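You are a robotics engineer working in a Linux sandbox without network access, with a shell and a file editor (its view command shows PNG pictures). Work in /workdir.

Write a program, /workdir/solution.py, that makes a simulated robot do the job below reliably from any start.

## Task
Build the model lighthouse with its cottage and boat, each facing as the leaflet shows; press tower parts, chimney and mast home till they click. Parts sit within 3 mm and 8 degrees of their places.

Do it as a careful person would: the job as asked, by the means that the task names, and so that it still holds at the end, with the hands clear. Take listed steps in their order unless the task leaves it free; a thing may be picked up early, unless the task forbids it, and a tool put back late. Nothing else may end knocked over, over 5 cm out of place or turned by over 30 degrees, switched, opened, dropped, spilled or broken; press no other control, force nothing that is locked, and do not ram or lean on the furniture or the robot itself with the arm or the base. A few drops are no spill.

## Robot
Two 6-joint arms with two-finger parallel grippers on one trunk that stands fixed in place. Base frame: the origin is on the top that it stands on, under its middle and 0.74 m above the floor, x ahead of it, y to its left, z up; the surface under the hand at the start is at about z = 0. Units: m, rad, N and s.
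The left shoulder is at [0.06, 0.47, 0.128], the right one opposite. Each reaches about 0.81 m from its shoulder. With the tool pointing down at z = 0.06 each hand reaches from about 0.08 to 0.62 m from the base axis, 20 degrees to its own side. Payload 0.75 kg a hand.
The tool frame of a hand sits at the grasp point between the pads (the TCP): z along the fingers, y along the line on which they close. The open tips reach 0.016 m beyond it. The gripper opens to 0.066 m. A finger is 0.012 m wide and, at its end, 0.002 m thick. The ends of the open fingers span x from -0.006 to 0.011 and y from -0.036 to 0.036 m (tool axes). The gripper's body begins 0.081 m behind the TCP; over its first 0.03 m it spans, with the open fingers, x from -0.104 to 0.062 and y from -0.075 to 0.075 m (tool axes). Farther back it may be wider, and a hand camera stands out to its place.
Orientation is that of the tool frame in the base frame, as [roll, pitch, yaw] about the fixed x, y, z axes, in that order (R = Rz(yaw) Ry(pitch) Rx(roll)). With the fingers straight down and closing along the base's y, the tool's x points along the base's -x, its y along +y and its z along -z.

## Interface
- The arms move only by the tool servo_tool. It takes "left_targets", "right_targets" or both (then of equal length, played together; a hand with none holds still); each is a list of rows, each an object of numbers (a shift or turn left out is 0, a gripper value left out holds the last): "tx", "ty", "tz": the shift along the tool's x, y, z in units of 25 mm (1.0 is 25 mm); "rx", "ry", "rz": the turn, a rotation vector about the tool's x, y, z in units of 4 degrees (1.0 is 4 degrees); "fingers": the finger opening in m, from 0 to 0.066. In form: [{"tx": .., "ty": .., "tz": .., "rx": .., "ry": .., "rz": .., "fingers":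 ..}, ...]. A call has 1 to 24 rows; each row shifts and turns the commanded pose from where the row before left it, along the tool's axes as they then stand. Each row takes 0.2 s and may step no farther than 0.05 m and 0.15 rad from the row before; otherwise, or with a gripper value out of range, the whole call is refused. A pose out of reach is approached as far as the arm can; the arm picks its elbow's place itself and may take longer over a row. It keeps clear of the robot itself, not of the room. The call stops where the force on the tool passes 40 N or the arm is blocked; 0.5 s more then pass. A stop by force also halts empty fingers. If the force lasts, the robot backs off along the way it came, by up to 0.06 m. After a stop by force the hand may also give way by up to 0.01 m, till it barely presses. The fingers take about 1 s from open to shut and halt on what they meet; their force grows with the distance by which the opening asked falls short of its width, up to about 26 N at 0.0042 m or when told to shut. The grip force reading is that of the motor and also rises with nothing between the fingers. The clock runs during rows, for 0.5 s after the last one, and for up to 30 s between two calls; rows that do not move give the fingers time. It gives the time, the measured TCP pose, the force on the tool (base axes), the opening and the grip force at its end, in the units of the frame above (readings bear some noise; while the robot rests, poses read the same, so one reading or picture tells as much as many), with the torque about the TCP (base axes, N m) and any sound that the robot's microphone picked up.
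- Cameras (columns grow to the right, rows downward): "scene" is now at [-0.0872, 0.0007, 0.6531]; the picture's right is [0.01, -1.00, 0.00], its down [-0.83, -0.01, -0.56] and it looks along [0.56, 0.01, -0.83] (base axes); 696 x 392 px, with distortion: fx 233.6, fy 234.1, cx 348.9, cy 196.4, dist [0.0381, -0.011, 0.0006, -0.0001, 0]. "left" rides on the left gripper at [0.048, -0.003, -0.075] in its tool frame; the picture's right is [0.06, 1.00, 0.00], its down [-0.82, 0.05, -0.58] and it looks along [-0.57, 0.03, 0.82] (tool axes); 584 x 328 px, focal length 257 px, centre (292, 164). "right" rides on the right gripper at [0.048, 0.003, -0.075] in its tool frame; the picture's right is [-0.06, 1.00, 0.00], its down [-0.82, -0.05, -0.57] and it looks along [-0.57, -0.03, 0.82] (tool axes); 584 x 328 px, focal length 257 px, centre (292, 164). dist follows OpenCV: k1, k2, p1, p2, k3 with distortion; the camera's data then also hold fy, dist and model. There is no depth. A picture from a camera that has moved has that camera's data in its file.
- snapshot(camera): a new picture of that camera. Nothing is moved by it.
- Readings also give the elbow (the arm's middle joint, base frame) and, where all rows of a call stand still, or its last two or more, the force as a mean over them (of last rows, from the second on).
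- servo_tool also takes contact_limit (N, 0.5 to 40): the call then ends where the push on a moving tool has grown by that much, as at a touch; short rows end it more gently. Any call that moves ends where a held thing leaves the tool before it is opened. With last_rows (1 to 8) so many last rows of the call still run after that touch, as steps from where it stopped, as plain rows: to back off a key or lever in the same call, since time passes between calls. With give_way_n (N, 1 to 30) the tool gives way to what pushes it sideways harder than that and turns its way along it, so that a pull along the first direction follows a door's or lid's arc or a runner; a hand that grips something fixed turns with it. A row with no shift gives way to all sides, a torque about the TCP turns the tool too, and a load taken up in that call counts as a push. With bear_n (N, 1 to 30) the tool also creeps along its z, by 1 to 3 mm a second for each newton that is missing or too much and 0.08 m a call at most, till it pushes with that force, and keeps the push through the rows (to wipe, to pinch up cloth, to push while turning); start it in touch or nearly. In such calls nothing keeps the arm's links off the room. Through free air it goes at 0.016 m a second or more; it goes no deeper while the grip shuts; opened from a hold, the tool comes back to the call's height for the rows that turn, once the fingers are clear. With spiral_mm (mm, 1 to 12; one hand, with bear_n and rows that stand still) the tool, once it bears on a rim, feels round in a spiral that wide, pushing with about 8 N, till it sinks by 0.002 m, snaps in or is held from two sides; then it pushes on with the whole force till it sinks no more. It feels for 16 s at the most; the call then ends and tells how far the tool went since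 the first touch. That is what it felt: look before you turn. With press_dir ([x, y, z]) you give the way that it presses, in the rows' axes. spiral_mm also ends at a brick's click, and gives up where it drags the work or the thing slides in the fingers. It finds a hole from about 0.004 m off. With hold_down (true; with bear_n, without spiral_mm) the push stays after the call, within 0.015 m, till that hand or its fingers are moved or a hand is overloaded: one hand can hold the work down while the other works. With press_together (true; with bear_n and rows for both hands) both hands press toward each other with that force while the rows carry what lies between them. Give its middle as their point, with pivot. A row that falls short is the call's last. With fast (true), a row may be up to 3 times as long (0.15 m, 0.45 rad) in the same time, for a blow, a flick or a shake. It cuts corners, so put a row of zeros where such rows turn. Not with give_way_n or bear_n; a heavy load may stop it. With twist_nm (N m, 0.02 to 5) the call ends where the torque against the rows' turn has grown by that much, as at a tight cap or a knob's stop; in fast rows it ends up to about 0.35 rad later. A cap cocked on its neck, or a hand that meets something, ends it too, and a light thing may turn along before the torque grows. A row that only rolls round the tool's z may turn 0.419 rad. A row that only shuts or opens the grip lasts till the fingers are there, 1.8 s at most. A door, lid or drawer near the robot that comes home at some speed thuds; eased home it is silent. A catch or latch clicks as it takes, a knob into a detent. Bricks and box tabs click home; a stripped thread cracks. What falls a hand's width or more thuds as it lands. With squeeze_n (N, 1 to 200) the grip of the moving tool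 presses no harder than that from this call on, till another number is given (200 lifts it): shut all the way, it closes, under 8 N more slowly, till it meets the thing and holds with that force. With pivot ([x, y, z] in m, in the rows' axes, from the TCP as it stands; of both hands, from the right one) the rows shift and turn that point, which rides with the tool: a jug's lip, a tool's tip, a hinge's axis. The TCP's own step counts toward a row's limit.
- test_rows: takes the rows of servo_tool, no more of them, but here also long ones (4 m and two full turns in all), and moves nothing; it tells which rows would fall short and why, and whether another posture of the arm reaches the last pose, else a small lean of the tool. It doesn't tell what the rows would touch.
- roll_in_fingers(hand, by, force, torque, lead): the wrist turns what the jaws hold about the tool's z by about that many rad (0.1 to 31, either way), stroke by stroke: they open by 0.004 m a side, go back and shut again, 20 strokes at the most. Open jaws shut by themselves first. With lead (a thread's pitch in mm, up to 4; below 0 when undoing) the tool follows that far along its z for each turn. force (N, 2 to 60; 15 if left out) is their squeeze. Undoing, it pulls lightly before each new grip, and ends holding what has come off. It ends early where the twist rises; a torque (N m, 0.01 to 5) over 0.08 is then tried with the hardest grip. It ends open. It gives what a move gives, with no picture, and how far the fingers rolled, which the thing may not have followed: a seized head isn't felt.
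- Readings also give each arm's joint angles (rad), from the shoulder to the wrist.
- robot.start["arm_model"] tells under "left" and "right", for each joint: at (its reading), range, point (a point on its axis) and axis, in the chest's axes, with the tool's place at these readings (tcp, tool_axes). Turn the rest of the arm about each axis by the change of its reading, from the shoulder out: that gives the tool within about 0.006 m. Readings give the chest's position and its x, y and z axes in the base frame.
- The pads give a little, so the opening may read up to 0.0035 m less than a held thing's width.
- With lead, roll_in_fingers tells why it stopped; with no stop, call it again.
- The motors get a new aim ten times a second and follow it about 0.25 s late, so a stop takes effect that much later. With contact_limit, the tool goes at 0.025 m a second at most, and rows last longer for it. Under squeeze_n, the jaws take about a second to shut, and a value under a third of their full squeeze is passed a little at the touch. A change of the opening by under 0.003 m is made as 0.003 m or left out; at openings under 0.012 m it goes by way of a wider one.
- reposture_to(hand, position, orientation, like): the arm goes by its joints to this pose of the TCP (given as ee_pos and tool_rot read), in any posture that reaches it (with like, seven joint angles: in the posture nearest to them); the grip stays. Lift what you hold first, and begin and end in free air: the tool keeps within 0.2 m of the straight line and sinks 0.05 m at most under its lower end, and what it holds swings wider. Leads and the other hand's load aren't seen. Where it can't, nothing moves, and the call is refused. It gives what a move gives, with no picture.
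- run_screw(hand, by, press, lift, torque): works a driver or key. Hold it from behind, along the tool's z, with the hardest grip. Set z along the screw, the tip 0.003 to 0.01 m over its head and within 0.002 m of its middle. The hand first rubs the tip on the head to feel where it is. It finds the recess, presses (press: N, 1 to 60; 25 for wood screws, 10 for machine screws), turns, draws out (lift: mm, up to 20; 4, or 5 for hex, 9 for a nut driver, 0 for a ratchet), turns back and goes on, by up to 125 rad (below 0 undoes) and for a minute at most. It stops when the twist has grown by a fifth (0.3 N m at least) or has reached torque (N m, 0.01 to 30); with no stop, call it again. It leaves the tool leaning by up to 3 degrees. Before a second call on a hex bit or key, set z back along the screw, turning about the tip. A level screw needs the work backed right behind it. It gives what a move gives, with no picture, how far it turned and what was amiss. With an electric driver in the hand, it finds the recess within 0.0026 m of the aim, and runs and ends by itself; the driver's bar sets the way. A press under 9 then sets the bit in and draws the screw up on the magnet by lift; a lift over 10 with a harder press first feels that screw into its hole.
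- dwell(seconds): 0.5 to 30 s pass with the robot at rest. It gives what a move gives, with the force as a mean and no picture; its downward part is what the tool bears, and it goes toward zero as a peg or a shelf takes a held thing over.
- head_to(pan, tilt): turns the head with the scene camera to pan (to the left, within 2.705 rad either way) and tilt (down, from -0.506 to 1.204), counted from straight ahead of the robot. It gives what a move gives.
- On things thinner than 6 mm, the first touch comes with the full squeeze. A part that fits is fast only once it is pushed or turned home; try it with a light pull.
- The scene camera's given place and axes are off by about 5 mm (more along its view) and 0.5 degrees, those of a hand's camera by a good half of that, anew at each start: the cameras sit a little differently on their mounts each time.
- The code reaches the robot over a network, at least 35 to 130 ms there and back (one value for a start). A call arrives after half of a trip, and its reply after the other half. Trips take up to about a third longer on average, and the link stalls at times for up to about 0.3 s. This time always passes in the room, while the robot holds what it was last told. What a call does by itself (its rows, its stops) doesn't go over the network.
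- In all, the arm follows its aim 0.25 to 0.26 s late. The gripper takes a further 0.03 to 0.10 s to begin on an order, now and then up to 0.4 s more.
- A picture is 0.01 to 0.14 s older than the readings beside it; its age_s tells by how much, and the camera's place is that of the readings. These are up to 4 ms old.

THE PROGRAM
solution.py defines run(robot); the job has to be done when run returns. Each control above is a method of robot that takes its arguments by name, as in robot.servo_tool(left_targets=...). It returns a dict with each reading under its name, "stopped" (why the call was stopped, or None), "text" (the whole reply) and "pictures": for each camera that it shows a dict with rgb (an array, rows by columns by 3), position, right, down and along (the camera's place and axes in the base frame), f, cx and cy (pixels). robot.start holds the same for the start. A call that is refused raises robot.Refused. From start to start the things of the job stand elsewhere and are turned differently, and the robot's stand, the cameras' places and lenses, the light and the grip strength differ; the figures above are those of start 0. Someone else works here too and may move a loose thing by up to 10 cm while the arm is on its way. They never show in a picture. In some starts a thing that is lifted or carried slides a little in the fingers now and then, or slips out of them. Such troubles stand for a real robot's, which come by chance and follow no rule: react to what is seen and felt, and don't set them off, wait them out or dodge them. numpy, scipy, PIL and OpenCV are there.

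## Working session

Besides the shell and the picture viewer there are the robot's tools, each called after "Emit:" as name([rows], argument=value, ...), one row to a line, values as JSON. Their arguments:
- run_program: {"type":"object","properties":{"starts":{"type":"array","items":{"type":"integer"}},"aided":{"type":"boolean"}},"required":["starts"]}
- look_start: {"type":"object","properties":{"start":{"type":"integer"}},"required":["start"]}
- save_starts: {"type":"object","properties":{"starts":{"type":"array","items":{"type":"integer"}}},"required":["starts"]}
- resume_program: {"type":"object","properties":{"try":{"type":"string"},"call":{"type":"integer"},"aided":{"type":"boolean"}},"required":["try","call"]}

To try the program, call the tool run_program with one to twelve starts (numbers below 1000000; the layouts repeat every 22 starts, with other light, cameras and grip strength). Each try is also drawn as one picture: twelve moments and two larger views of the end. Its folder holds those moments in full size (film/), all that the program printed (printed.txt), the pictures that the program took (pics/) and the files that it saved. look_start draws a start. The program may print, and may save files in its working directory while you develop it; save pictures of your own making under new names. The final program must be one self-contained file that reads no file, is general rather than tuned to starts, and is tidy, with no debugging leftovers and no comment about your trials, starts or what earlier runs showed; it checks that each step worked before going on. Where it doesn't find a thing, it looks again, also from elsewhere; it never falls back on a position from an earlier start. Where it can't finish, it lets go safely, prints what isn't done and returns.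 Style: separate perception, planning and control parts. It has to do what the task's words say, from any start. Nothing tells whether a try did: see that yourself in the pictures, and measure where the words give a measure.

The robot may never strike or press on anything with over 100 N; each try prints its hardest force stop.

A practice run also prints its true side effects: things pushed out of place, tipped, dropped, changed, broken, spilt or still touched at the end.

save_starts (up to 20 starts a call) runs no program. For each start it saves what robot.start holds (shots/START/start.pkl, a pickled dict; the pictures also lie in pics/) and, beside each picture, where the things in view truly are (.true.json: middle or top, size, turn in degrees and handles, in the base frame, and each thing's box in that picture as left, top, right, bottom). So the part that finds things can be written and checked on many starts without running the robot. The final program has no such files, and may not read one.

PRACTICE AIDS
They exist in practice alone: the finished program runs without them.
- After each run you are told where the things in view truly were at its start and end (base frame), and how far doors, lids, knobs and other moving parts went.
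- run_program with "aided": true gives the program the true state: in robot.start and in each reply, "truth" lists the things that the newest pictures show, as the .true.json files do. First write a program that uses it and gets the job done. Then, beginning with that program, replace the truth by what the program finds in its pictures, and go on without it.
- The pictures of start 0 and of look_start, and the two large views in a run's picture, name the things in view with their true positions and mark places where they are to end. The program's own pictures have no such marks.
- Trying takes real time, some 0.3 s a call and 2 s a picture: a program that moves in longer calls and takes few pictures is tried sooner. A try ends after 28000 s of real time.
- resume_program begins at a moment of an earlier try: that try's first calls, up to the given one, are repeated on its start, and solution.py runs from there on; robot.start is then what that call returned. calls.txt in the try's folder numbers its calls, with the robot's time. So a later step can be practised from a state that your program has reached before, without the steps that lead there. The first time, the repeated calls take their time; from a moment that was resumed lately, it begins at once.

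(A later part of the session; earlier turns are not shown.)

```bash
cd /workdir && cat src/00_head.py src/10_frames.py src/20_shapes.py
```

```text
"""Builds the model lighthouse, its cottage and its boat on the island.

Geometry    frames, the shapes of the kit and the kinematics of the arms
Perception  finds things in pictures and keeps a joint estimate of things, arms and cameras
Planning    chooses grasps, regrasps, viewpoints and collision-free paths
Control     moves the soft arms accurately, picks, fits, presses and checks each part

Lengths are in metres and angles in radians, except in the shapes, which are drawn in millimetres.
"""
from collections import Counter
from contextlib import suppress
from dataclasses import dataclass, field
from functools import lru_cache

import cv2
import numpy as np
from scipy.sparse.csgraph import dijkstra
from scipy.spatial import ConvexHull
from scipy.spatial.transform import Rotation

MM = 0.001
DEG = np.pi / 180
UP = np.array([0.0, 0.0, 1.0])


class Trouble(Exception):
    """A step did not work."""
# ======================================================================================
# Geometry: frames
# ======================================================================================

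def turn(axis, angle):
    """Rotation matrices about the x (0), y (1) or z (2) axis."""
    angle = np.asarray(angle, float)
    i, j = (axis + 1) % 3, (axis + 2) % 3
    out = np.zeros(angle.shape + (3, 3))
    out[..., axis, axis] = 1
    out[..., i, i] = out[..., j, j] = np.cos(angle)
    out[..., j, i] = np.sin(angle)
    out[..., i, j] = -out[..., j, i]
    return out


def frame(position=(0, 0, 0), rotation=np.eye(3)):
    position = np.asarray(position, float)
    out = np.zeros(np.broadcast_shapes(position.shape[:-1], rotation.shape[:-2]) + (4, 4))
    out[..., :3, :3], out[..., :3, 3], out[..., 3, 3] = rotation, position, 1
    return out


def inverse(pose):
    back = np.swapaxes(pose[..., :3, :3], -1, -2)
    return frame(-(back @ pose[..., :3, 3:])[..., 0], back)


def apply(pose, points):
    return np.asarray(points, float) @ np.swapaxes(pose[..., :3, :3], -1, -2) + (
        pose[:3, 3] if pose.ndim == 2 else pose[..., None, :3, 3])


def shifted(pose, shift):
    return frame(pose[..., :3, 3] + shift, pose[..., :3, :3])


def nudge(pose, step):
    """The pose shifted by step[:3] and turned about its own origin by the rotation vector step[3:]."""
    return frame(pose[:3, 3] + step[:3], cv2.Rodrigues(np.array(step[3:], float))[0] @ pose[:3, :3])


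def difference(goal, pose):
    """The step that nudges pose to goal."""
    return np.r_[goal[:3, 3] - pose[:3, 3], Rotation.from_matrix(goal[:3, :3] @ pose[:3, :3].T).as_rotvec()]


def lever(offset):
    """Carries a small step of a rigid body over to a point of it that lies at offset."""
    x, y, z = offset
    out = np.eye(6)
    out[:3, 3:] = [[0, z, -y], [-z, 0, x], [y, -x, 0]]
    return out


def norm(vectors):
    return np.linalg.norm(vectors, axis=-1)


def unit(vectors):
    return vectors / np.maximum(norm(vectors)[..., None], 1e-12)


def heading(pose):
    return np.arctan2(pose[1, 0], pose[0, 0])


def wrap(angle):
    return (angle + np.pi) % (2 * np.pi) - np.pi


def spread(shift, angle):
    """A 6 x 6 covariance from the standard deviations of shift and angle (numbers or triples)."""
    return np.diag(np.r_[np.ones(3) * shift, np.ones(3) * angle] ** 2)
# ======================================================================================
# Geometry: shapes (millimetres)
# ======================================================================================

PALETTE = {    # logarithms of red / green, blue / green and brightness: their means, then their deviations
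    "none": (0, 0, 4.4, 0.7, 0.6, 0.9),
    "table": (0.30, -0.37, 4.58, 0.04, 0.06, 0.25), "tray": (-0.03, 0.03, 4.57, 0.035, 0.03, 0.22),
    "white": (0.08, -0.10, 4.93, 0.05, 0.06, 0.3), "wood": (0.15, -0.19, 5.0, 0.05, 0.07, 0.3),
    "red": (1.4, -0.5, 3.6, 0.5, 0.3, 0.55), "black": (0, 0.02, 3.6, 0.07, 0.07, 0.33),
    "glass": (0, -0.02, 5.05, 0.04, 0.05, 0.17), "yellow": (0.26, -1.2, 4.4, 0.07, 0.45, 0.45),
    "brass": (0.31, -1.0, 4.2, 0.1, 0.35, 0.4), "slate": (0.02, -0.01, 4.05, 0.06, 0.05, 0.3),
    "teal": (-0.8, 0, 3.8, 0.4, 0.06, 0.35), "brown": (0.36, -0.3, 3.6, 0.12, 0.15, 0.35),
    "clay": (0.68, -0.75, 4.25, 0.12, 0.28, 0.38), "navy": (-0.07, 0.14, 3.6, 0.16, 0.13, 0.35),
    "sea": (-0.49, 0.18, 4.5, 0.14, 0.05, 0.25), "rock": (0.12, -0.17, 4.68, 0.035, 0.04, 0.2),
    "stone": (0.08, -0.09, 4.98, 0.04, 0.04, 0.2), "card": (0.07, -0.11, 4.75, 0.05, 0.07, 0.4)}
MATERIALS = tuple(PALETTE)


def loft(rings, materials):
    """A surface through rings of equally many points, as corners, triangles and their materials."""
    count = len(rings[0])
    if isinstance(materials, str):
        materials = [materials] * (len(rings) - 1)
    a = (np.arange(len(materials))[:, None] * count + np.arange(count)).ravel()
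    b = a - a % count + (a + 1) % count
    paint = np.repeat([MATERIALS.index(name) for name in materials], count)
    return np.vstack(rings), np.r_[np.c_[a, b, b + count], np.c_[a, b + count, a + count]], np.r_[paint, paint]


def level(outline, z):
    return np.c_[np.asarray(outline, float), np.full(len(outline), z)]


def lathe(profile, materials, at=(0, 0), count=36):
    angles = np.arange(count) * 2 * np.pi / count
    return loft([level(np.c_[np.cos(angles), np.sin(angles)] * radius + at, z) for radius, z in profile], materials)


def hub(ring):
    return np.tile(np.mean(ring, 0), (len(ring), 1))


def closed(rings, material):
    return loft([hub(rings[0]), *rings, hub(rings[-1])], material)


def rectangle(width, depth, at=(0, 0)):
    return np.array([(-width, -depth), (width, -depth), (width, depth), (-width, depth)]) / 2 + at


def rounded(width, depth, radius):
    angles = (np.arange(4)[:, None] + np.linspace(0, 1, 5)) * np.pi / 2
    corners = np.array([(1, 1), (-1, 1), (-1, -1), (1, -1)])[:, None] * (width / 2 - radius, depth / 2 - radius)
    return (np.stack([np.cos(angles), np.sin(angles)], -1) * radius + corners).reshape(-1, 2)


def inset(outline, by):
    along = unit(np.roll(outline, -1, 0) - outline)
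    inward = np.c_[-along[:, 1], along[:, 0]]
    mitre = inward + np.roll(inward, 1, 0)
    return outline + by * mitre / (mitre * inward).sum(1, keepdims=True)


def prism(outline, low, high, material, chamfer=0.0, drop=None):
    outline, drop = np.asarray(outline, float), chamfer if drop is None else drop
    return closed([level(outline, low), level(outline, high - drop), level(inset(outline, chamfer), high)], material)


def round_peg(radius, low, high, at=(0, 0), count=32):
    return lathe([(0, low), (radius, low), (radius, high - 2), (radius - 1, high), (0, high)], "wood", at, count)


def square_peg(width, depth, low, high, at=(0, 0)):
    return prism(rectangle(width, depth, at), low, high, "wood", 1.3, 1.9)


def pane(left, right, low, high, y, quarter=0, y_high=None):
    """A painted door or window on the wall that faces -y, turned by so many quarters."""
    y_high = y if y_high is None else y_high
    ring = np.array([(left, y, low), (right, y, low), (right, y_high, high), (left, y_high, high)])
    ring = ring @ turn(2, quarter * np.pi / 2).T
    return loft([ring, hub(ring)], "navy")


class Mesh:
    """Triangles, and the edges among them that can show in a picture."""

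    def __init__(self, pieces, soft=False):
        self.soft = soft    # its edges are rounded, so only the silhouette is of use
        corners, faces, paints, offset = [], [], [], 0
        for points, triangles, paint in pieces:
            _, first, same = np.unique(np.round(points, 6) + 0.0, axis=0, return_index=True, return_inverse=True)
            corners.append(points * MM)
            faces.append(first[same.ravel()][triangles] + offset)
            paints.append(paint)
            offset += len(points)
        self.corners, faces = np.vstack(corners), np.vstack(faces)
        a, b, c = self.corners[faces.T]
        normals = np.cross(b - a, c - a)
        real = norm(normals) > 1e-12
        self.faces, self.normals, self.paint = faces[real], unit(normals[real]), np.concatenate(paints)[real]
        self.areas = norm(normals[real]) / 2
        beside = {}
        for index, face in enumerate(self.faces):
            for pair in zip(face, np.roll(face, 1)):
                beside.setdefault((min(pair), max(pair)), []).append(index)
        sides = np.array([(faces[0], faces[-1]) for faces in beside.values()])
        flatness = (self.normals[sides[:, 0]] * self.normals[sides[:, 1]]).sum(1)
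        crease = (flatness < 0.55) | (np.ptp(self.paint[sides], axis=1) > 0) | (sides[:, 0] == sides[:, 1])
        keep = crease | (flatness < 0.9999)
        self.edges, self.sides, self.crease = np.array(list(beside))[keep], sides[keep], crease[keep]
        self.turned = np.zeros(len(self.edges), bool)    # the edges that look the same however it is turned about its axis
        self.low, self.high = self.corners.min(0), self.corners.max(0)
        self.middle = (self.low + self.high) / 2
        self.radius = norm(self.corners - self.middle).max()
        self.hull = self.corners[ConvexHull(self.corners).vertices]

    def scatter(self, count):
        """Points spread evenly over the surface, with their normals and materials."""
        total = np.cumsum(self.areas)
        face = np.searchsorted(total, (np.arange(count) + 0.5) / count * total[-1])
        shares = np.random.default_rng(0).dirichlet((1.5, 1.5, 1.5), count)
        return (self.corners[self.faces[face]] * shares[..., None]).sum(1), self.normals[face], self.paint[face]


def block(width, depth, low, high, at=(0, 0), radius=0.0, pose=np.eye(4)):
    """A collision solid: its frame, its half sizes and the radius of its upright edges."""
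    middle = frame(np.array([*at, (low + high) / 2]) * MM)
    return pose @ middle, np.array([width, depth, high - low]) / 2 * MM, radius * MM


def drum(radius, low, high, at=(0, 0)):
    return block(2 * radius, 2 * radius, low, high, at, radius)


@dataclass(eq=False)
class Kind:
    """A piece of the kit: how it looks, where it goes and how it can be held."""
    name: str
    mesh: Mesh
    solids: list
    round: bool = False     # it looks the same at every turn about its axis
    on: str = None          # the piece that it goes onto
    seat: tuple = None      # its place in that piece's frame
    depth: float = 0        # how far it slides on
    clicks: bool = False
    grips: tuple = ()       # azimuth of the lean (degrees), width, point of contact, how far behind the fingertips
    fold: int = 1           # in so many turns about its axis it looks and fits the same
    spare_grips: tuple = () # less sure ones, for places that the others don't reach
    facings: int = 1        # in so many turns about its axis only its details tell which way it faces
    rise: float = None      # how high over its seat it comes clear, if that is more than the depth
    reversible: bool = False    # both its ends are alike
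    stand: str = None       # what it comes standing in

    def __post_init__(self):
        self.rise, self.lathed, self.large = self.rise or self.depth, self.round or self.facings > 4, self.mesh.radius > 0.1
        if self.lathed:
            self.mesh.turned = self.mesh.paint[self.mesh.sides[:, 0]] != MATERIALS.index("navy")


ROCK = np.array([(-99.8, 65.6), (-113.7, 39.9), (-111.8, -5.2), (-95.8, -30.2), (-49.1, -33.4), (-22.2, -12.2),
                 (-21.3, -4.3), (29.7, -5.9), (69.6, 6.1), (79.6, 40.1), (61.6, 68.2), (-33.9, 66.5)])
SEA_TOP, ROCK_TOP, TRAY_FLOOR = 16, 30, 4
TOWER_AT, COTTAGE_AT, BOAT_AT = (-66, 18), (26, 34), (62, -43)


def island_kind():
    sea = rectangle(240, 150)
    pieces = [closed([level(inset(sea, 2), 0), level(sea, 2), level(sea, SEA_TOP - 2), level(inset(sea, 2), SEA_TOP)], "sea"),
              loft([level(ROCK, SEA_TOP), level(ROCK, ROCK_TOP - 2), level(inset(ROCK, 1.4), ROCK_TOP),
                    level(ROCK * 0 + (-45, 25), ROCK_TOP)], "rock"),
              square_peg(22, 22, ROCK_TOP, 40, TOWER_AT), square_peg(36, 18, ROCK_TOP, 38, COTTAGE_AT),
              square_peg(26, 11, SEA_TOP, 23, BOAT_AT)]
    pieces += [prism(rectangle(23, 7.3, (-66, -36.3 - 7.3 * step)), SEA_TOP, 26 - 4 * step, "stone") for step in range(3)]
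    return Kind("island", Mesh(pieces), [block(240, 150, 0, SEA_TOP), block(94, 100, 0, ROCK_TOP, (-67, 16), 22),
                                         block(130, 74, 0, ROCK_TOP, (15, 31), 15), block(23, 22, 0, 25, (-66, -43)),
                                         block(22, 22, 0, 40, TOWER_AT), block(36, 18, 0, 38, COTTAGE_AT),
                                         block(26, 11, 0, 23, BOAT_AT)])


def ring_kind(name, material, below, above, peg, on, seat, height=34, door=False):
    pieces = [lathe([(0, 0), (below, 0), (above, height), (0, height)], material, count=40),
              round_peg(peg, height, height + 10)]
    if door:
        pieces.append(pane(-6.2, 6.2, 2, 25, -below - 0.1, y_high=-below + 1.4))
    grips = [(azimuth, below + above, (0, 0, height * 0.55), 13) for azimuth in (range(0, 360, 15) if door else [0])]
    return Kind(name, Mesh(pieces), [drum(below, 0, height / 2), drum((below + above) / 2, 0, height),
                                     drum(peg, 0, height + 10)], not door, on, seat, 10, True, tuple(grips),
                facings=72 if door else 1)


def tower_kinds():
    gallery = [lathe([(0, 0), (15.5, 0), (17.1, 9), (27, 9), (27, 20.7), (23.8, 20.7), (23.8, 14), (0, 14)], "black", count=40),
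               lathe([(12, 14), (12, 20.5), (11, 22), (4, 22), (4, 14), (0, 14)], ["wood"] * 3 + ["black"] * 2)]
    beacon = [lathe([(0, 0), (3, 0), (3, 7.5), (7.5, 7.5), (7.5, 19), (5.7, 23.5), (2.4, 26), (0, 26)], "yellow", count=24)]
    glass = [lathe([(12, 0), (15.6, 0), (15.6, 38), (12, 38), (12, 0)], "glass", count=40)]
    dome = [lathe([(0, 0), (11, 0), (11, 6.4), (18.5, 6.4), (19, 14), (18, 16), (15, 21), (10.5, 26), (2.4, 29.6),
                   (2.4, 35), (3.8, 35.5), (1.8, 40), (0, 40)], ["red"] * 9 + ["brass"] * 3)]
    return [
        ring_kind("foot", "white", 29, 26.6, 13.4, "island", (*TOWER_AT, ROCK_TOP), 38, door=True),
        ring_kind("wide red ring", "red", 26.2, 24, 12.1, "foot", (0, 0, 38)),
        ring_kind("wide white ring", "white", 24.1, 21.8, 10.3, "wide red ring", (0, 0, 34)),
        ring_kind("narrow red ring", "red", 21.1, 18.9, 9.2, "wide white ring", (0, 0, 34)),
        ring_kind("narrow white ring", "white", 19.1, 17.2, 7.4, "narrow red ring", (0, 0, 34)),
        Kind("gallery", Mesh(gallery), [drum(17, 0, 22), drum(27, 9, 21)], True, "narrow white ring", (0, 0, 34), 10, True,
             ((0, 54, (0, 0, 15), 8),)),
        Kind("beacon", Mesh(beacon), [drum(3, 0, 8), drum(7.5, 7.5, 26)], True, "gallery", (0, 0, 14.5), 7.5, True,
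             ((0, 15, (0, 0, 17.5), 4),), stand="holder"),
        Kind("glass", Mesh(glass), [drum(15.6, 0, 38)], True, "gallery", (0, 0, 14), 8, True, ((0, 31, (0, 0, 25), 12),),
             rise=27, reversible=True),
        Kind("dome", Mesh(dome), [drum(11, 0, 26), drum(19, 6.4, 18), drum(4, 0, 40)], True, "glass", (0, 0, 31.6), 6.4, True,
             ((0, 38, (0, 0, 11.5), 7),))]


def cottage_kinds():
    walls = [prism(rectangle(52, 34), 0, 27.5, "white"), square_peg(32, 16, 27.5, 35), pane(-4.4, 4.4, 0.3, 17.7, -17.1),
             pane(12, 20, 10.5, 19.2, -17.1), pane(-20, -12, 10.5, 19.2, -17.1)]
    gables = [np.array([(x, -20, 0), (x, 20, 0), (x, 20, 8.5), (x, 0, 22.7), (x, -20, 8.5)]) for x in (-28, 28)]
    stack = np.array([(10, -7, 17.7), (24, -7, 17.7), (24, 0, 22.7), (24, 7, 17.7), (10, 7, 17.7), (10, 0, 22.7)])
    roof = [closed(gables, "slate"), closed([stack, level(stack[:, :2], 28.6)], "white"), round_peg(3, 28.6, 38, (17, 0), 16)]
    chimney = [lathe([(3.5, 8), (3.5, 0), (6.3, 0), (6.3, 16), (3.5, 16), (3.5, 8)], ["black"] + ["clay"] * 3 + ["black"], count=24)]
    return [
        Kind("cottage", Mesh(walls), [block(52, 34, 0, 27.5), block(32, 16, 0, 35)], False, "island", (*COTTAGE_AT, ROCK_TOP),
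             8, False, tuple((azimuth, 52 if azimuth % 180 else 34, (0, 0, 17), 11) for azimuth in (0, 90, 180, 270)), facings=2),
        Kind("roof", Mesh(roof), [block(56, 40, 0, 10), block(56, 20, 0, 20), block(14, 14, 0, 28.6, (17, 0)),
                                  drum(3, 0, 38, (17, 0))], False, "cottage", (0, 0, 27.5), 7.5, False,
             tuple((azimuth, 56, (0, 0, 11), 7) if azimuth % 180 else (azimuth, 40, (0, 0, 6), 4) for azimuth in (0, 90, 180, 270)),
             facings=2),
        Kind("chimney", Mesh(chimney), [drum(6.3, 0, 16)], True, "roof", (17, 0, 28.6), 9.4, True, ((0, 12.6, (0, 0, 9), 4.5),),
             reversible=True)]


def boat_kinds():
    side = [(-36, 11), (-22.3, 14), (9.8, 14), (26, 8)]
    plan = np.array([(x, -y) for x, y in side] + [(36, 0)] + side[::-1])
    boat = [loft([level(plan * 0, 0), level(plan, 0), level(plan, 17.5), level(plan * (0.915, 0.86) - (0.3, 0), 17.51),
                  level(plan * 0, 17.51)], ["teal"] * 3 + ["wood"]),
            square_peg(10, 10, 17.5, 24.8, (-19, 0)), round_peg(2.6, 17.5, 27, (13, 0), 16)]
    wheelhouse = [prism(rectangle(18, 18), 0, 18.5, "yellow"), prism(rectangle(20.4, 20.4), 18.5, 20, "white")]
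    wheelhouse += [pane(-5.3, 5.3, 10.2, 14.8, -9.1, quarter) for quarter in range(4)]
    mast = [lathe([(0, 0), (6, 0), (6, 16), (2.5, 16), (1.8, 58.4), (3.2, 61), (1.9, 64), (0, 64)],
                  ["brown"] * 4 + ["red"] * 3, count=20)]
    return [
        Kind("boat", Mesh(boat), [block(56, 28, 0, 17.5, (-8, 0), 5), block(30, 14, 0, 17.5, (21, 0), 7),
                                  block(10, 10, 0, 24.8, (-19, 0)), drum(2.6, 0, 27, (13, 0))], False, "island",
             (*BOAT_AT, SEA_TOP), 7, False, ((0, 28, (-5, 0, 10), 7), (180, 28, (-5, 0, 10), 7)), facings=2,
             spare_grips=tuple((azimuth, 5.2, (13, 0, 23), 2) for azimuth in range(0, 360, 15))),
        Kind("wheelhouse", Mesh(wheelhouse), [block(19, 19, 0, 20)], False, "boat", (-19, 0, 17.5), 7.3, False,
             ((0, 20, (0, 0, 12), 6),), fold=4, spare_grips=((45, 27, (0, 0, 15), 7),)),
        Kind("mast", Mesh(mast), [drum(6, 0, 16), drum(3, 0, 64)], True, "boat", (13, 0, 17.5), 9.5, True,
             ((0, 12, (0, 0, 10), 5),), stand="peg")]


def fixture_kinds():
    tray = [loft([level(rounded(*size), z) for *size, z in [(264, 313, 14, 0), (271, 321, 14, 6), (268, 318, 12.5, 13),
                                                           (262, 312, 10, 13), (255, 305, 8, 4), (0, 0, 0, 4)]], "tray")]
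    rims = [block(8, 321, 0, 13, (x, 0)) for x in (-131.5, 131.5)] + [block(271, 8, 0, 13, (0, y)) for y in (-156.5, 156.5)]
    slope = frame((0, -0.095, 0), turn(0, -30 * DEG))
    board = prism(rectangle(420, 3), 0, 305, "card")
    leaflet = [prism(rectangle(420, 193), 0, 2, "card"), (apply(slope, board[0] * MM) / MM, *board[1:])]
    leaflet += [closed([np.array([(x + side, -92, 2), (x + side, 84, 2), (x + side, 22, 200)]) for side in (-1.5, 1.5)], "card")
                for x in (-126, 126)]
    return [Kind("tray", Mesh(tray, soft=True), [block(262, 312, 0, TRAY_FLOOR), *rims]),
            Kind("leaflet", Mesh(leaflet), [block(420, 4, 0, 305, pose=slope), block(256, 110, 0, 150, (0, 30))]),
            Kind("holder", Mesh([lathe([(0, 0), (9.6, 0), (9.6, 11), (0, 11)], "wood", count=24)]), [drum(9.6, 0, 11)], True),
            Kind("peg", Mesh([round_peg(2.6, 0, 8, count=12)]), [drum(2.6, 0, 8)], True)]


PARTS = tower_kinds() + cottage_kinds() + boat_kinds()    # in the order of the leaflet's steps
KINDS = {kind.name: kind for kind in [island_kind(), *PARTS, *fixture_kinds()]}


def lying(kind, down):
    """The pose of a piece on the ground with this direction of its own pointing down."""
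    rotation = turn(1, np.arccos(np.clip(-down[2], -1, 1))) @ turn(2, -np.arctan2(down[1], down[0]))
    return frame(-UP * (kind.mesh.hull @ rotation[2]).min(), rotation)


def distinct(kind, downs, angle):
    """Those of the directions that lie at least an angle apart, allowing for the piece's symmetry."""
    kept = []
    for down in downs:
        if kind.lathed:
            down = np.array([np.hypot(*down[:2]), 0, -abs(down[2]) if kind.reversible else down[2]])
        alike = turn(2, np.arange(kind.fold) * 2 * np.pi / kind.fold) @ down
        if not kept or (alike @ np.transpose(kept)).max() < np.cos(angle):
            kept.append(down)
    return kept


@lru_cache
def rests(kind):
    """The poses in which a piece lies firmly on level ground, upright first."""
    hull = ConvexHull(kind.mesh.hull)
    cones = kind.mesh.hull[hull.simplices] - kind.mesh.middle
    volumes = np.abs(np.linalg.det(cones))
    points = kind.mesh.hull - kind.mesh.middle - volumes @ cones.sum(1) / 4 / volumes.sum()
    rocked = turn(2, np.arange(12) * 30 * DEG) @ turn(1, 16 * DEG) @ -UP
    downs = sorted(hull.equations[:, :3], key=lambda down: (points @ down).max())
    firm = [down for down in downs
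            if (points @ (rocked @ lying(kind, down)[:3, :3]).T).max(0).min() > (points @ down).max() - 0.1 * MM]
    return [lying(kind, down) for down in distinct(kind, [-UP] + firm, 25 * DEG)]


@lru_cache
def tumbles(kind):
    """Poses with every side down, as a piece has that leans on something."""
    heights = np.linspace(-1, 1, 400)
    downs = turn(2, np.arange(400) * 2.4)[:, :, 0] * np.sqrt(1 - heights ** 2)[:, None] + np.outer(heights, UP)
    return [shifted(lying(kind, down), UP * lift) for down in distinct(kind, downs, (15 if kind.lathed else 26) * DEG)
            for lift in (0, 7 * MM)]


def finger_hulls(opening):
    """Convex clouds of points in the tool frame that enclose what a hand's camera sees of its fingers."""
    wedge = [(-2.5, 0, 16), (7.5, 0, 16), (7.5, 1.5, 16), (25, 2, -60), (25, 27, -60), (-14, 2.5, -75), (-14, 90, -75)]
    bar = [(x, y, z) for x, z in ((26, -43), (32, -50), (20, -60)) for y in (6, 30)]
    return [(np.array(cloud) * MM + (0, opening / 2, 0)) * (1, side, 1) for cloud in (wedge, bar) for side in (1, -1)]
```

```bash
cd /workdir && cat src/30_kin.py src/40_vision.py
```

```text
# ======================================================================================
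# Geometry: arms
# ======================================================================================

SIDES = ("left", "right")
OTHER = {"left": "right", "right": "left"}
SHOULDER = {"left": np.array([0.06, 0.47, 0.128]), "right": np.array([0.06, -0.47, 0.128])}
SENSE = {"left": -1, "right": 1}
UPPER_ARM, FOREARM, HAND = np.array([0.05955, 0, 0.3]), 0.3, 0.1997
LOWEST = np.array([-3.0, -1.75, 0.36, -3.0, 0.25, -3.0])
HIGHEST = np.array([3.0, 1.2, 3.0, 3.0, 2.15, 3.0])
WIDE_OPEN = 0.066


def links(side, joints):
    """The frames of the upper arm, the forearm and the tool at these joint angles."""
    q = np.moveaxis(np.asarray(joints, float), -1, 0)
    sense = SENSE[side]
    upper = turn(2, sense * q[0]) @ turn(1, q[1])
    elbow = SHOULDER[side] + upper @ UPPER_ARM
    fore = upper @ turn(1, q[2]) @ turn(2, sense * q[3])
    hand = fore @ turn(1, q[4]) @ turn(2, sense * q[5])
    tcp = elbow + FOREARM * fore[..., 2] + HAND * hand[..., 2]
    return frame(SHOULDER[side], upper), frame(elbow, fore), frame(tcp, hand)


def forward(side, joints):
    return links(side, joints)[2]


def backward(side, tool):
    """The joint angles that put the tool there; NaN where it is out of reach."""
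    wrist = tool[..., :3, 3] - HAND * tool[..., :3, 2] - SHOULDER[side]
    upper, crook = norm(UPPER_ARM), np.arctan2(UPPER_ARM[0], UPPER_ARM[2])
    cosine = (norm(wrist) ** 2 - upper ** 2 - FOREARM ** 2) / (2 * upper * FOREARM)
    bend = np.where(np.abs(cosine) < 1, np.arccos(np.clip(cosine, -1, 1)), np.nan)
    waist = np.arctan2(wrist[..., 1], wrist[..., 0])
    shoulder = (np.arctan2(norm(wrist[..., :2]), wrist[..., 2]) - crook
                - np.arctan2(FOREARM * np.sin(bend), upper + FOREARM * np.cos(bend)))
    rest = turn(1, -shoulder - bend - crook) @ turn(2, -waist) @ tool[..., :3, :3]
    sense = SENSE[side]
    return np.stack([sense * waist, shoulder, bend + crook,
                     sense * np.arctan2(rest[..., 1, 2], rest[..., 0, 2]),
                     np.arccos(np.clip(rest[..., 2, 2], -1, 1)),
                     sense * np.arctan2(rest[..., 2, 1], -rest[..., 2, 0])], -1)


def within_range(joints):
    return ((joints > LOWEST) & (joints < HIGHEST)).all(-1)


def jacobian(side, joints):
    """How the tool shifts and turns with each joint."""
    upper, fore, tool = links(side, joints)
    sense, wrist = SENSE[side], tool[..., :3, 3] - HAND * tool[..., :3, 2]
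    axes = np.stack(np.broadcast_arrays(sense * UP, upper[..., :3, 1], upper[..., :3, 1], sense * fore[..., :3, 2],
                                        fore[..., :3, 1], sense * tool[..., :3, 2]), -2)
    points = np.stack([upper[..., :3, 3]] * 2 + [fore[..., :3, 3]] + [wrist] * 3, -2)
    return np.swapaxes(np.concatenate([np.cross(axes, tool[..., None, :3, 3] - points), axes], -1), -1, -2)


def leaning(azimuth, lean):
    """The tool's rotation with the fingers leaning from straight down toward the azimuth.

    With a positive lean the hand's camera is on the lower side.
    """
    return turn(2, azimuth) @ turn(1, np.pi - np.asarray(lean))
# ======================================================================================
# Perception: pictures
# ======================================================================================

WORKSPACE = np.array([(0.43, 0), (0.37, 0.62)])    # the middle and the half sizes of the ground that the arms work on


class View:
    """One picture, with the pose of its camera and the bodies (mesh, pose) that are expected in it."""

    def __init__(self, picture):
        rgb = np.asarray(picture["rgb"])
        self.focal, self.centre = picture["f"], np.array([picture["cx"], picture["cy"]]) - 0.5
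        if "dist" in picture:
            lens = np.array([[self.focal, 0, self.centre[0]], [0, picture["fy"], self.centre[1]], [0, 0, 1]])
            ideal = lens.copy()
            ideal[1, 1] = self.focal
            rgb = cv2.undistort(rgb, lens, np.array(picture["dist"], float), None, ideal)
        self.image = cv2.GaussianBlur(rgb.astype("f4"), (0, 0), 0.6)
        self.size = np.array(rgb.shape[1::-1])
        axes = np.c_[picture["right"], picture["down"], picture["along"]]
        self.pose = frame(picture["position"], Rotation.from_matrix(axes).as_matrix())
        self.usable = np.pad(np.ones(self.size[::-1] - 6, bool), 3)
        self.maps = {}

    def project(self, seen):
        """Pixels of points in the camera's frame."""
        return seen[..., :2] / np.maximum(seen[..., 2:], 1e-4) * self.focal + self.centre

    def pixels(self, points):
        return self.project(apply(inverse(self.pose), points))

    def rays(self, pixels):
        return np.concatenate([(pixels - self.centre) / self.focal, np.ones_like(pixels[..., :1])], -1)

    def lookup(self, table, pixels):
        index = np.clip(np.rint(pixels), 0, self.size - 1).astype(int)
        return table[index[..., 1], index[..., 0]]

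    def colours(self, pixels):
        pixels = pixels.astype("f4")
        return cv2.remap(self.image, pixels[..., 0], pixels[..., 1], cv2.INTER_LINEAR, borderMode=cv2.BORDER_REPLICATE)

    def slopes(self):
        """For each of eight directions, how clear an edge runs across it at each pixel (0 to 1)."""
        if "slopes" not in self.maps:
            smooth = cv2.GaussianBlur(self.image, (0, 0), 0.8)
            across, down = (cv2.Sobel(smooth, -1, *order) / 8 for order in ((1, 0), (0, 1)))
            sizes = np.array([contrast(across * np.float32(np.cos(a)) + down * np.float32(np.sin(a)), smooth)
                              for a in np.arange(8) * np.pi / 8])
            clear = np.tanh(sizes / 0.07) * (sizes / (sizes.max(0) + 1e-6)) ** 3 * self.usable
            self.maps["slopes"] = np.moveaxis(clear, 0, -1).astype("f4")
        return self.maps["slopes"]

    def ground(self, pixels):
        """Where the rays of pixels meet the table's plane."""
        rays = self.rays(pixels) @ self.pose[:3, :3].T
        return self.pose[:3, 3] - rays * (self.pose[2, 3] / np.minimum(rays[..., 2:], -1e-3))

    def tones(self):
        """The picture in the palette's terms, balanced so that the table and the trays have their usual colours."""
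        if "tones" not in self.maps:
            logs = np.log(self.image + 8)
            tones = np.stack([logs[..., 0] - logs[..., 1], logs[..., 2] - logs[..., 1], logs.mean(-1)], -1)
            pixels = np.mgrid[:self.size[0]:4, :self.size[1]:4].reshape(2, -1).T
            pixels = pixels[in_workspace(self.ground(pixels)) & self.lookup(self.usable, pixels)]
            offsets = np.vstack([self.lookup(tones, pixels) - PALETTE[name][:3] for name in ("table", "tray")])
            cast = np.zeros(3)
            for width in (2, 1.5, 1, 1):
                weights = np.exp(-0.5 * (((offsets - cast) / (0.05, 0.05, 0.3) / width) ** 2).sum(1))
                cast = weights @ offsets / (weights.sum() + 5)
            self.maps["tones"] = (tones - cast).astype("f4")
        return self.maps["tones"]

    def likeness(self):
        """For each material and pixel, how much more the pixel looks like it than like the bare ground (0 to 1)."""
        if "likeness" not in self.maps:
            odds = np.array([likelihood(self.tones(), material) for material in range(len(MATERIALS))], "f4")
            ground = odds[:3].sum(0) - odds * (np.arange(len(odds)) < 3)[:, None, None]
            self.maps["likeness"] = (odds / (odds + ground + 1e-6)).astype("f2")
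        return self.maps["likeness"]

    def cover(self, clouds, margin=0):
        """The pixels inside the convex hulls of clouds of points."""
        covered = np.zeros(self.usable.shape, "u1")
        for cloud in clouds:
            seen = apply(inverse(self.pose), cloud)
            if seen[:, 2].max() > 0.02:
                pixels = self.project(np.c_[seen[:, :2], np.maximum(seen[:, 2], 0.005)])
                cv2.fillConvexPoly(covered, cv2.convexHull(np.rint(pixels).astype("i4")), 1)
        return cv2.dilate(covered, np.ones((2 * margin + 1,) * 2, "u1")) > 0

    def cast(self, bodies, pixels):
        """Depth, index of the body and material that each pixel shows."""
        rays, to_camera = self.rays(pixels), inverse(self.pose)
        depth, which, paint = np.full(len(rays), 9.0), np.full(len(rays), -1), np.zeros(len(rays), int)
        for index, (mesh, pose) in enumerate(bodies):
            corners, chosen = apply(to_camera @ pose, mesh.corners), np.arange(len(rays))
            if corners[:, 2].min() > 0.005:
                box = self.project(corners)
                chosen = np.flatnonzero(((pixels >= box.min(0)) & (pixels <= box.max(0))).all(1))
            if not len(chosen) or corners[:, 2].max() < 0.005:
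                continue
            facing = np.flatnonzero((mesh.normals @ (to_camera @ pose)[:3, :3].T * corners[mesh.faces[:, 0]]).sum(1) < 0)
            if not len(facing):
                continue
            triangles = corners[mesh.faces[facing].T]
            walls = np.cross(triangles, np.roll(triangles, -1, 0))
            sides = rays[chosen] @ np.swapaxes(walls, 1, 2)
            volume = (walls[0] * triangles[2]).sum(1)
            hits = np.where(sides.max(0) <= 0, volume / np.minimum(sides.sum(0), -1e-20), 9.0)
            first, nearest = hits.argmin(1), hits.min(1)
            nearer = nearest < depth[chosen]
            hit = chosen[nearer]
            depth[hit], which[hit], paint[hit] = nearest[nearer], index, mesh.paint[facing[first[nearer]]]
        return depth, which, paint

    def outline(self, bodies, most=160):
        """Points on the visible edges of the first body, or None."""
        mesh, pose = bodies[0]
        relative = inverse(self.pose) @ pose
        corners = apply(relative, mesh.corners)
        facing = ((mesh.normals @ relative[:3, :3].T * corners[mesh.faces[:, 0]]).sum(1) < 0)[mesh.sides]
        shown = np.flatnonzero(((facing[:, 0] != facing[:, 1]) | (mesh.crease & facing[:, 0]))
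                               & (corners[mesh.edges][..., 2].max(1) > 0.02))
        if not len(shown):
            return None
        start, end = corners[mesh.edges[shown].T]
        lengths = norm(np.cross(unit(start), unit(end))) * self.focal
        total = np.r_[0, np.cumsum(lengths)]
        gap = np.clip(total[-1] / most / 1.5, 1.5, 9)
        marks = np.arange(gap / 2, total[-1], gap)
        edge = np.searchsorted(total, marks) - 1
        points = start[edge] + (end - start)[edge] * ((marks - total[edge]) / lengths[edge])[:, None]
        inside = (points[:, 2] > 0.02) & self.lookup(self.usable, self.project(points))
        points, edge = points[inside], edge[inside]
        pixels = self.project(points)
        normals = unit(self.project(points + unit(end - start)[edge] * 1e-4) - pixels)[:, ::-1] * (-1, 1)
        depth, which, paint = (found.reshape(3, -1) for found in self.cast(
            bodies, np.vstack([pixels, pixels - 1.2 * normals, pixels + 1.2 * normals])))
        sharp = (np.abs(depth[1] - depth[2]) > 0.006) | facing[shown[edge]].all(1)
        distinct = (paint[1] != paint[2]) | (sharp & (not mesh.soft))
        keep = (depth[0] > points[:, 2] - 0.0008) & (which[1:] == 0).any(0) & distinct
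        if keep.sum() < 8:
            return None
        off = np.abs(depth[1:] - points[:, 2])
        flip = (which[1] != 0) | ((which[2] == 0) & (off[1] < off[0]))
        return Outline(apply(inverse(relative), points[keep]), np.where(flip[:, None], -normals, normals)[keep],
                       mesh.turned[shown[edge]][keep], gap * keep.sum() / total[-1] * (1 + 2 * mesh.soft), gap)

    def find_edges(self, pixels, outline, reach):
        """For each pixel, how far along its normal the edge lies in the picture, and how clear it is."""
        steps = np.arange(-reach - 1, reach + 1.01, 0.5)
        line = pixels[:, None] + outline.normals[:, None] * steps[:, None]
        along = outline.normals[:, None, ::-1] * (1, -1)
        colours = (self.colours(line) + self.colours(line + along) + self.colours(line - along)) / 3
        strength = contrast(colours[:, 2:] - colours[:, :-2], colours[:, 1:-1])
        peak = ((strength[:, 1:-1] >= strength[:, :-2]) & (strength[:, 1:-1] > strength[:, 2:])
                & self.lookup(self.usable, line[:, 2:-2]))
        steps = steps[2:-2]
        merit = peak * np.tanh(strength[:, 1:-1] / 0.25) * np.exp(-0.5 * (steps / (0.7 * reach)) ** 2)
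        best, rows = merit.argmax(1), np.arange(len(pixels))
        before, top, after = (strength[rows, best + k] for k in range(3))
        offsets = steps[best] + 0.25 * (before - after) / np.minimum(before - 2 * top + after, -1e-6)
        weights = (merit.max(1) > 0) * np.clip((top - 0.03) / 0.1, 0, 1)
        return np.where(weights > 0, offsets, 0), weights

    def sensitivity(self, pose, outline, direction=None):
        """How far an outline's pixels move along their normals, or a given direction, when the body's pose is nudged."""
        normals = outline.normals if direction is None else np.tile(direction, (len(outline.points), 1))
        arms, axis = outline.points @ pose[:3, :3].T, pose[:3, 2]
        seen = apply(inverse(self.pose), arms + pose[:3, 3])
        push = np.c_[normals, -(normals * seen[:, :2]).sum(1) / seen[:, 2]] * self.focal / seen[:, 2:]
        push = push @ self.pose[:3, :3].T
        twist = np.cross(arms, push)
        return np.c_[push, twist - np.outer(twist @ axis * outline.turned, axis)]

    def bias(self, mesh, pose, outline):
        """The covariance of the error that all edges of one fit share, as they are blurred and drawn roughly."""
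        middle = apply(pose, outline.points).mean(0)
        sight = middle - self.pose[:3, 3]
        distance, size = norm(sight), norm(outline.points - outline.points.mean(0)).mean()
        slip = 0.2 * distance / self.focal + (1 if mesh.soft else 0.1) * MM
        covariance = spread(slip, slip / size)
        covariance[:3, :3] += np.outer(sight, sight) * (slip / size) ** 2
        back = lever(pose[:3, 3] - middle)
        return back @ covariance @ back.T


def likelihood(tones, material):
    """How likely tones are for a material (an index, or one for each tone); the tails are heavy."""
    entry = np.array(list(PALETTE.values()), "f4")[material]
    distance = (((tones - entry[..., :3]) / entry[..., 3:]) ** 2).sum(-1)
    return (1 + distance / 8) ** -5.5 / entry[..., 3:].prod(-1)


def in_workspace(points):
    return (np.abs(points[..., :2] - WORKSPACE[0]) < WORKSPACE[1]).all(-1)


def ground_grid(step):
    (x, y), (depth, width) = WORKSPACE
    return np.mgrid[x - depth:x + depth:step, y - width:y + width:step, 0:1].reshape(3, -1).T


def contrast(change, colour):
    """The size of a change of colour relative to the brightness; a change of hue counts more than one of shade."""
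    shade = (change * unit(colour + 12)).sum(-1) ** 2
    return np.sqrt(0.5 * shade + 4 * np.maximum((change ** 2).sum(-1) - shade, 0)) / (colour.mean(-1) + 30)


@dataclass
class Outline:
    points: np.ndarray      # in the body's frame
    normals: np.ndarray     # in the picture, outward
    turned: np.ndarray      # whether a point's edge stays where it is when the body turns about its axis
    share: float            # how much of the body's edges is in sight
    gap: float              # pixels from point to point


@dataclass
class Fit:
    pose: np.ndarray
    information: np.ndarray
    quality: float
    outline: Outline


def interior(view, bodies, count=300):
    """A grid of the usable pixels that show the first body, with their materials and the area that each stands for."""
    box = view.pixels(apply(bodies[0][1], bodies[0][0].hull))
    low, high = np.clip(box.min(0), 0, view.size), np.clip(box.max(0), 0, view.size)
    step = max(np.sqrt(np.prod(high - low) / count), 1)
    pixels = np.mgrid[low[0]:high[0]:step, low[1]:high[1]:step].reshape(2, -1).T
    pixels = pixels[view.lookup(view.usable, pixels)]
    _, which, paint = view.cast(bodies, pixels)
    return pixels[which == 0], paint[which == 0], step ** 2


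def colour_match(view, bodies):
    pixels, paint, _ = interior(view, bodies)
    index = np.clip(np.rint(pixels), 0, view.size - 1).astype(int)
    return view.likeness()[paint, index[:, 1], index[:, 0]].astype(float).sum() / (len(paint) + 1)


def refine(view, bodies, expected, prior, reaches=(5, 3.5, 2.5, 2)):
    """Fits the first body to the edges near it; prior is the covariance of its pose about the expected one."""
    (mesh, pose), others = bodies[0], list(bodies[1:])
    stiffness = np.linalg.inv(prior)
    outline = None
    for stage, reach in enumerate(reaches):
        if stage % 2 == 0:
            outline = view.outline([(mesh, pose)] + others)
            if outline is None:
                return None
        pixels = view.pixels(apply(pose, outline.points))
        offsets, clear = view.find_edges(pixels, outline, reach)
        goals = (pixels * outline.normals).sum(1) + offsets
        for _ in range(3):
            misses = goals - (view.pixels(apply(pose, outline.points)) * outline.normals).sum(1)
            matrix = view.sensitivity(pose, outline)
            weights = clear / (1 + (misses / (0.3 * reach)) ** 2) * min(outline.gap / 3, 1.5)
            information = matrix.T @ (matrix * weights[:, None])
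            pose = nudge(pose, np.linalg.solve(information + stiffness,
                                               matrix.T @ (weights * misses) + stiffness @ difference(expected, pose)))
    return Fit(pose, information, float(np.mean(clear * np.exp(-0.5 * (misses / 0.9) ** 2))), outline)


def slide(view, pose, outline, prior, span):
    """Slides the outline over the picture; gives the best score and the pose that goes with it."""
    pick = np.linspace(0, len(outline.points) - 1, min(len(outline.points), 70)).astype(int)
    points, normals = outline.points[pick], outline.normals[pick]
    pixels = view.pixels(apply(pose, points))
    matrices = [view.sensitivity(pose, outline, axis)[pick] for axis in np.eye(2)]
    mean = np.array([matrix.mean(0) for matrix in matrices])
    blur = mean @ prior @ mean.T + np.eye(2)
    marks = np.arange(-span, span + 1, 2 if span > 12 else 1)
    shifts = np.stack(np.meshgrid(marks, marks), -1).reshape(-1, 2)
    distance = (shifts @ np.linalg.inv(blur) * shifts).sum(1)
    shifts, distance = shifts[distance < 16], distance[distance < 16]
    index = np.clip(np.rint(pixels).astype(int) + shifts[:, None], 0, view.size - 1)
    direction = np.rint(np.arctan2(normals[:, 1], normals[:, 0]) * 8 / np.pi).astype(int) % 8
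    scores = view.slopes()[index[..., 1], index[..., 0], direction].mean(1) - 0.004 * distance
    best, matrix = scores.argmax(), np.vstack(matrices)
    step = np.linalg.solve(matrix.T @ matrix + np.linalg.inv(prior), matrix.T @ np.repeat(shifts[best], len(points)))
    return scores[best], nudge(pose, step)


def register(view, bodies, prior, outline):
    """Fits the first body, searching as widely as the prior asks."""
    mesh, expected = bodies[0]
    matrix = view.sensitivity(expected, outline)
    doubt = np.sqrt(np.percentile((matrix @ prior * matrix).sum(1), 90))
    if doubt < 1.8:
        return refine(view, bodies, expected, prior)
    moves = np.array([view.sensitivity(expected, outline, axis) for axis in np.eye(2)])
    root = np.linalg.cholesky(prior)
    _, sizes, modes = np.linalg.svd((moves - moves.mean(1, keepdims=True)).reshape(-1, 6) @ root, full_matrices=False)
    counts = np.minimum(np.rint(sizes[:2] / np.sqrt(len(matrix)) / 1.5), 4).astype(int)
    trials = []
    for a in np.linspace(-2, 2, 2 * counts[0] + 1) * (counts[0] > 0):
        for b in np.linspace(-2, 2, 2 * counts[1] + 1) * (counts[1] > 0):
            if a * a + b * b < 6:
                pose = nudge(expected, root @ (a * modes[0] + b * modes[1]))
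                trials.append(slide(view, pose, outline, prior, int(min(3.5 * doubt + 2, 70))))
    trials.sort(key=lambda trial: -trial[0])
    fits = [refine(view, [(mesh, pose)] + list(bodies[1:]), expected, prior) for _, pose in trials[:3]]
    return max(filter(None, fits), key=lambda fit: fit.quality, default=None)
```

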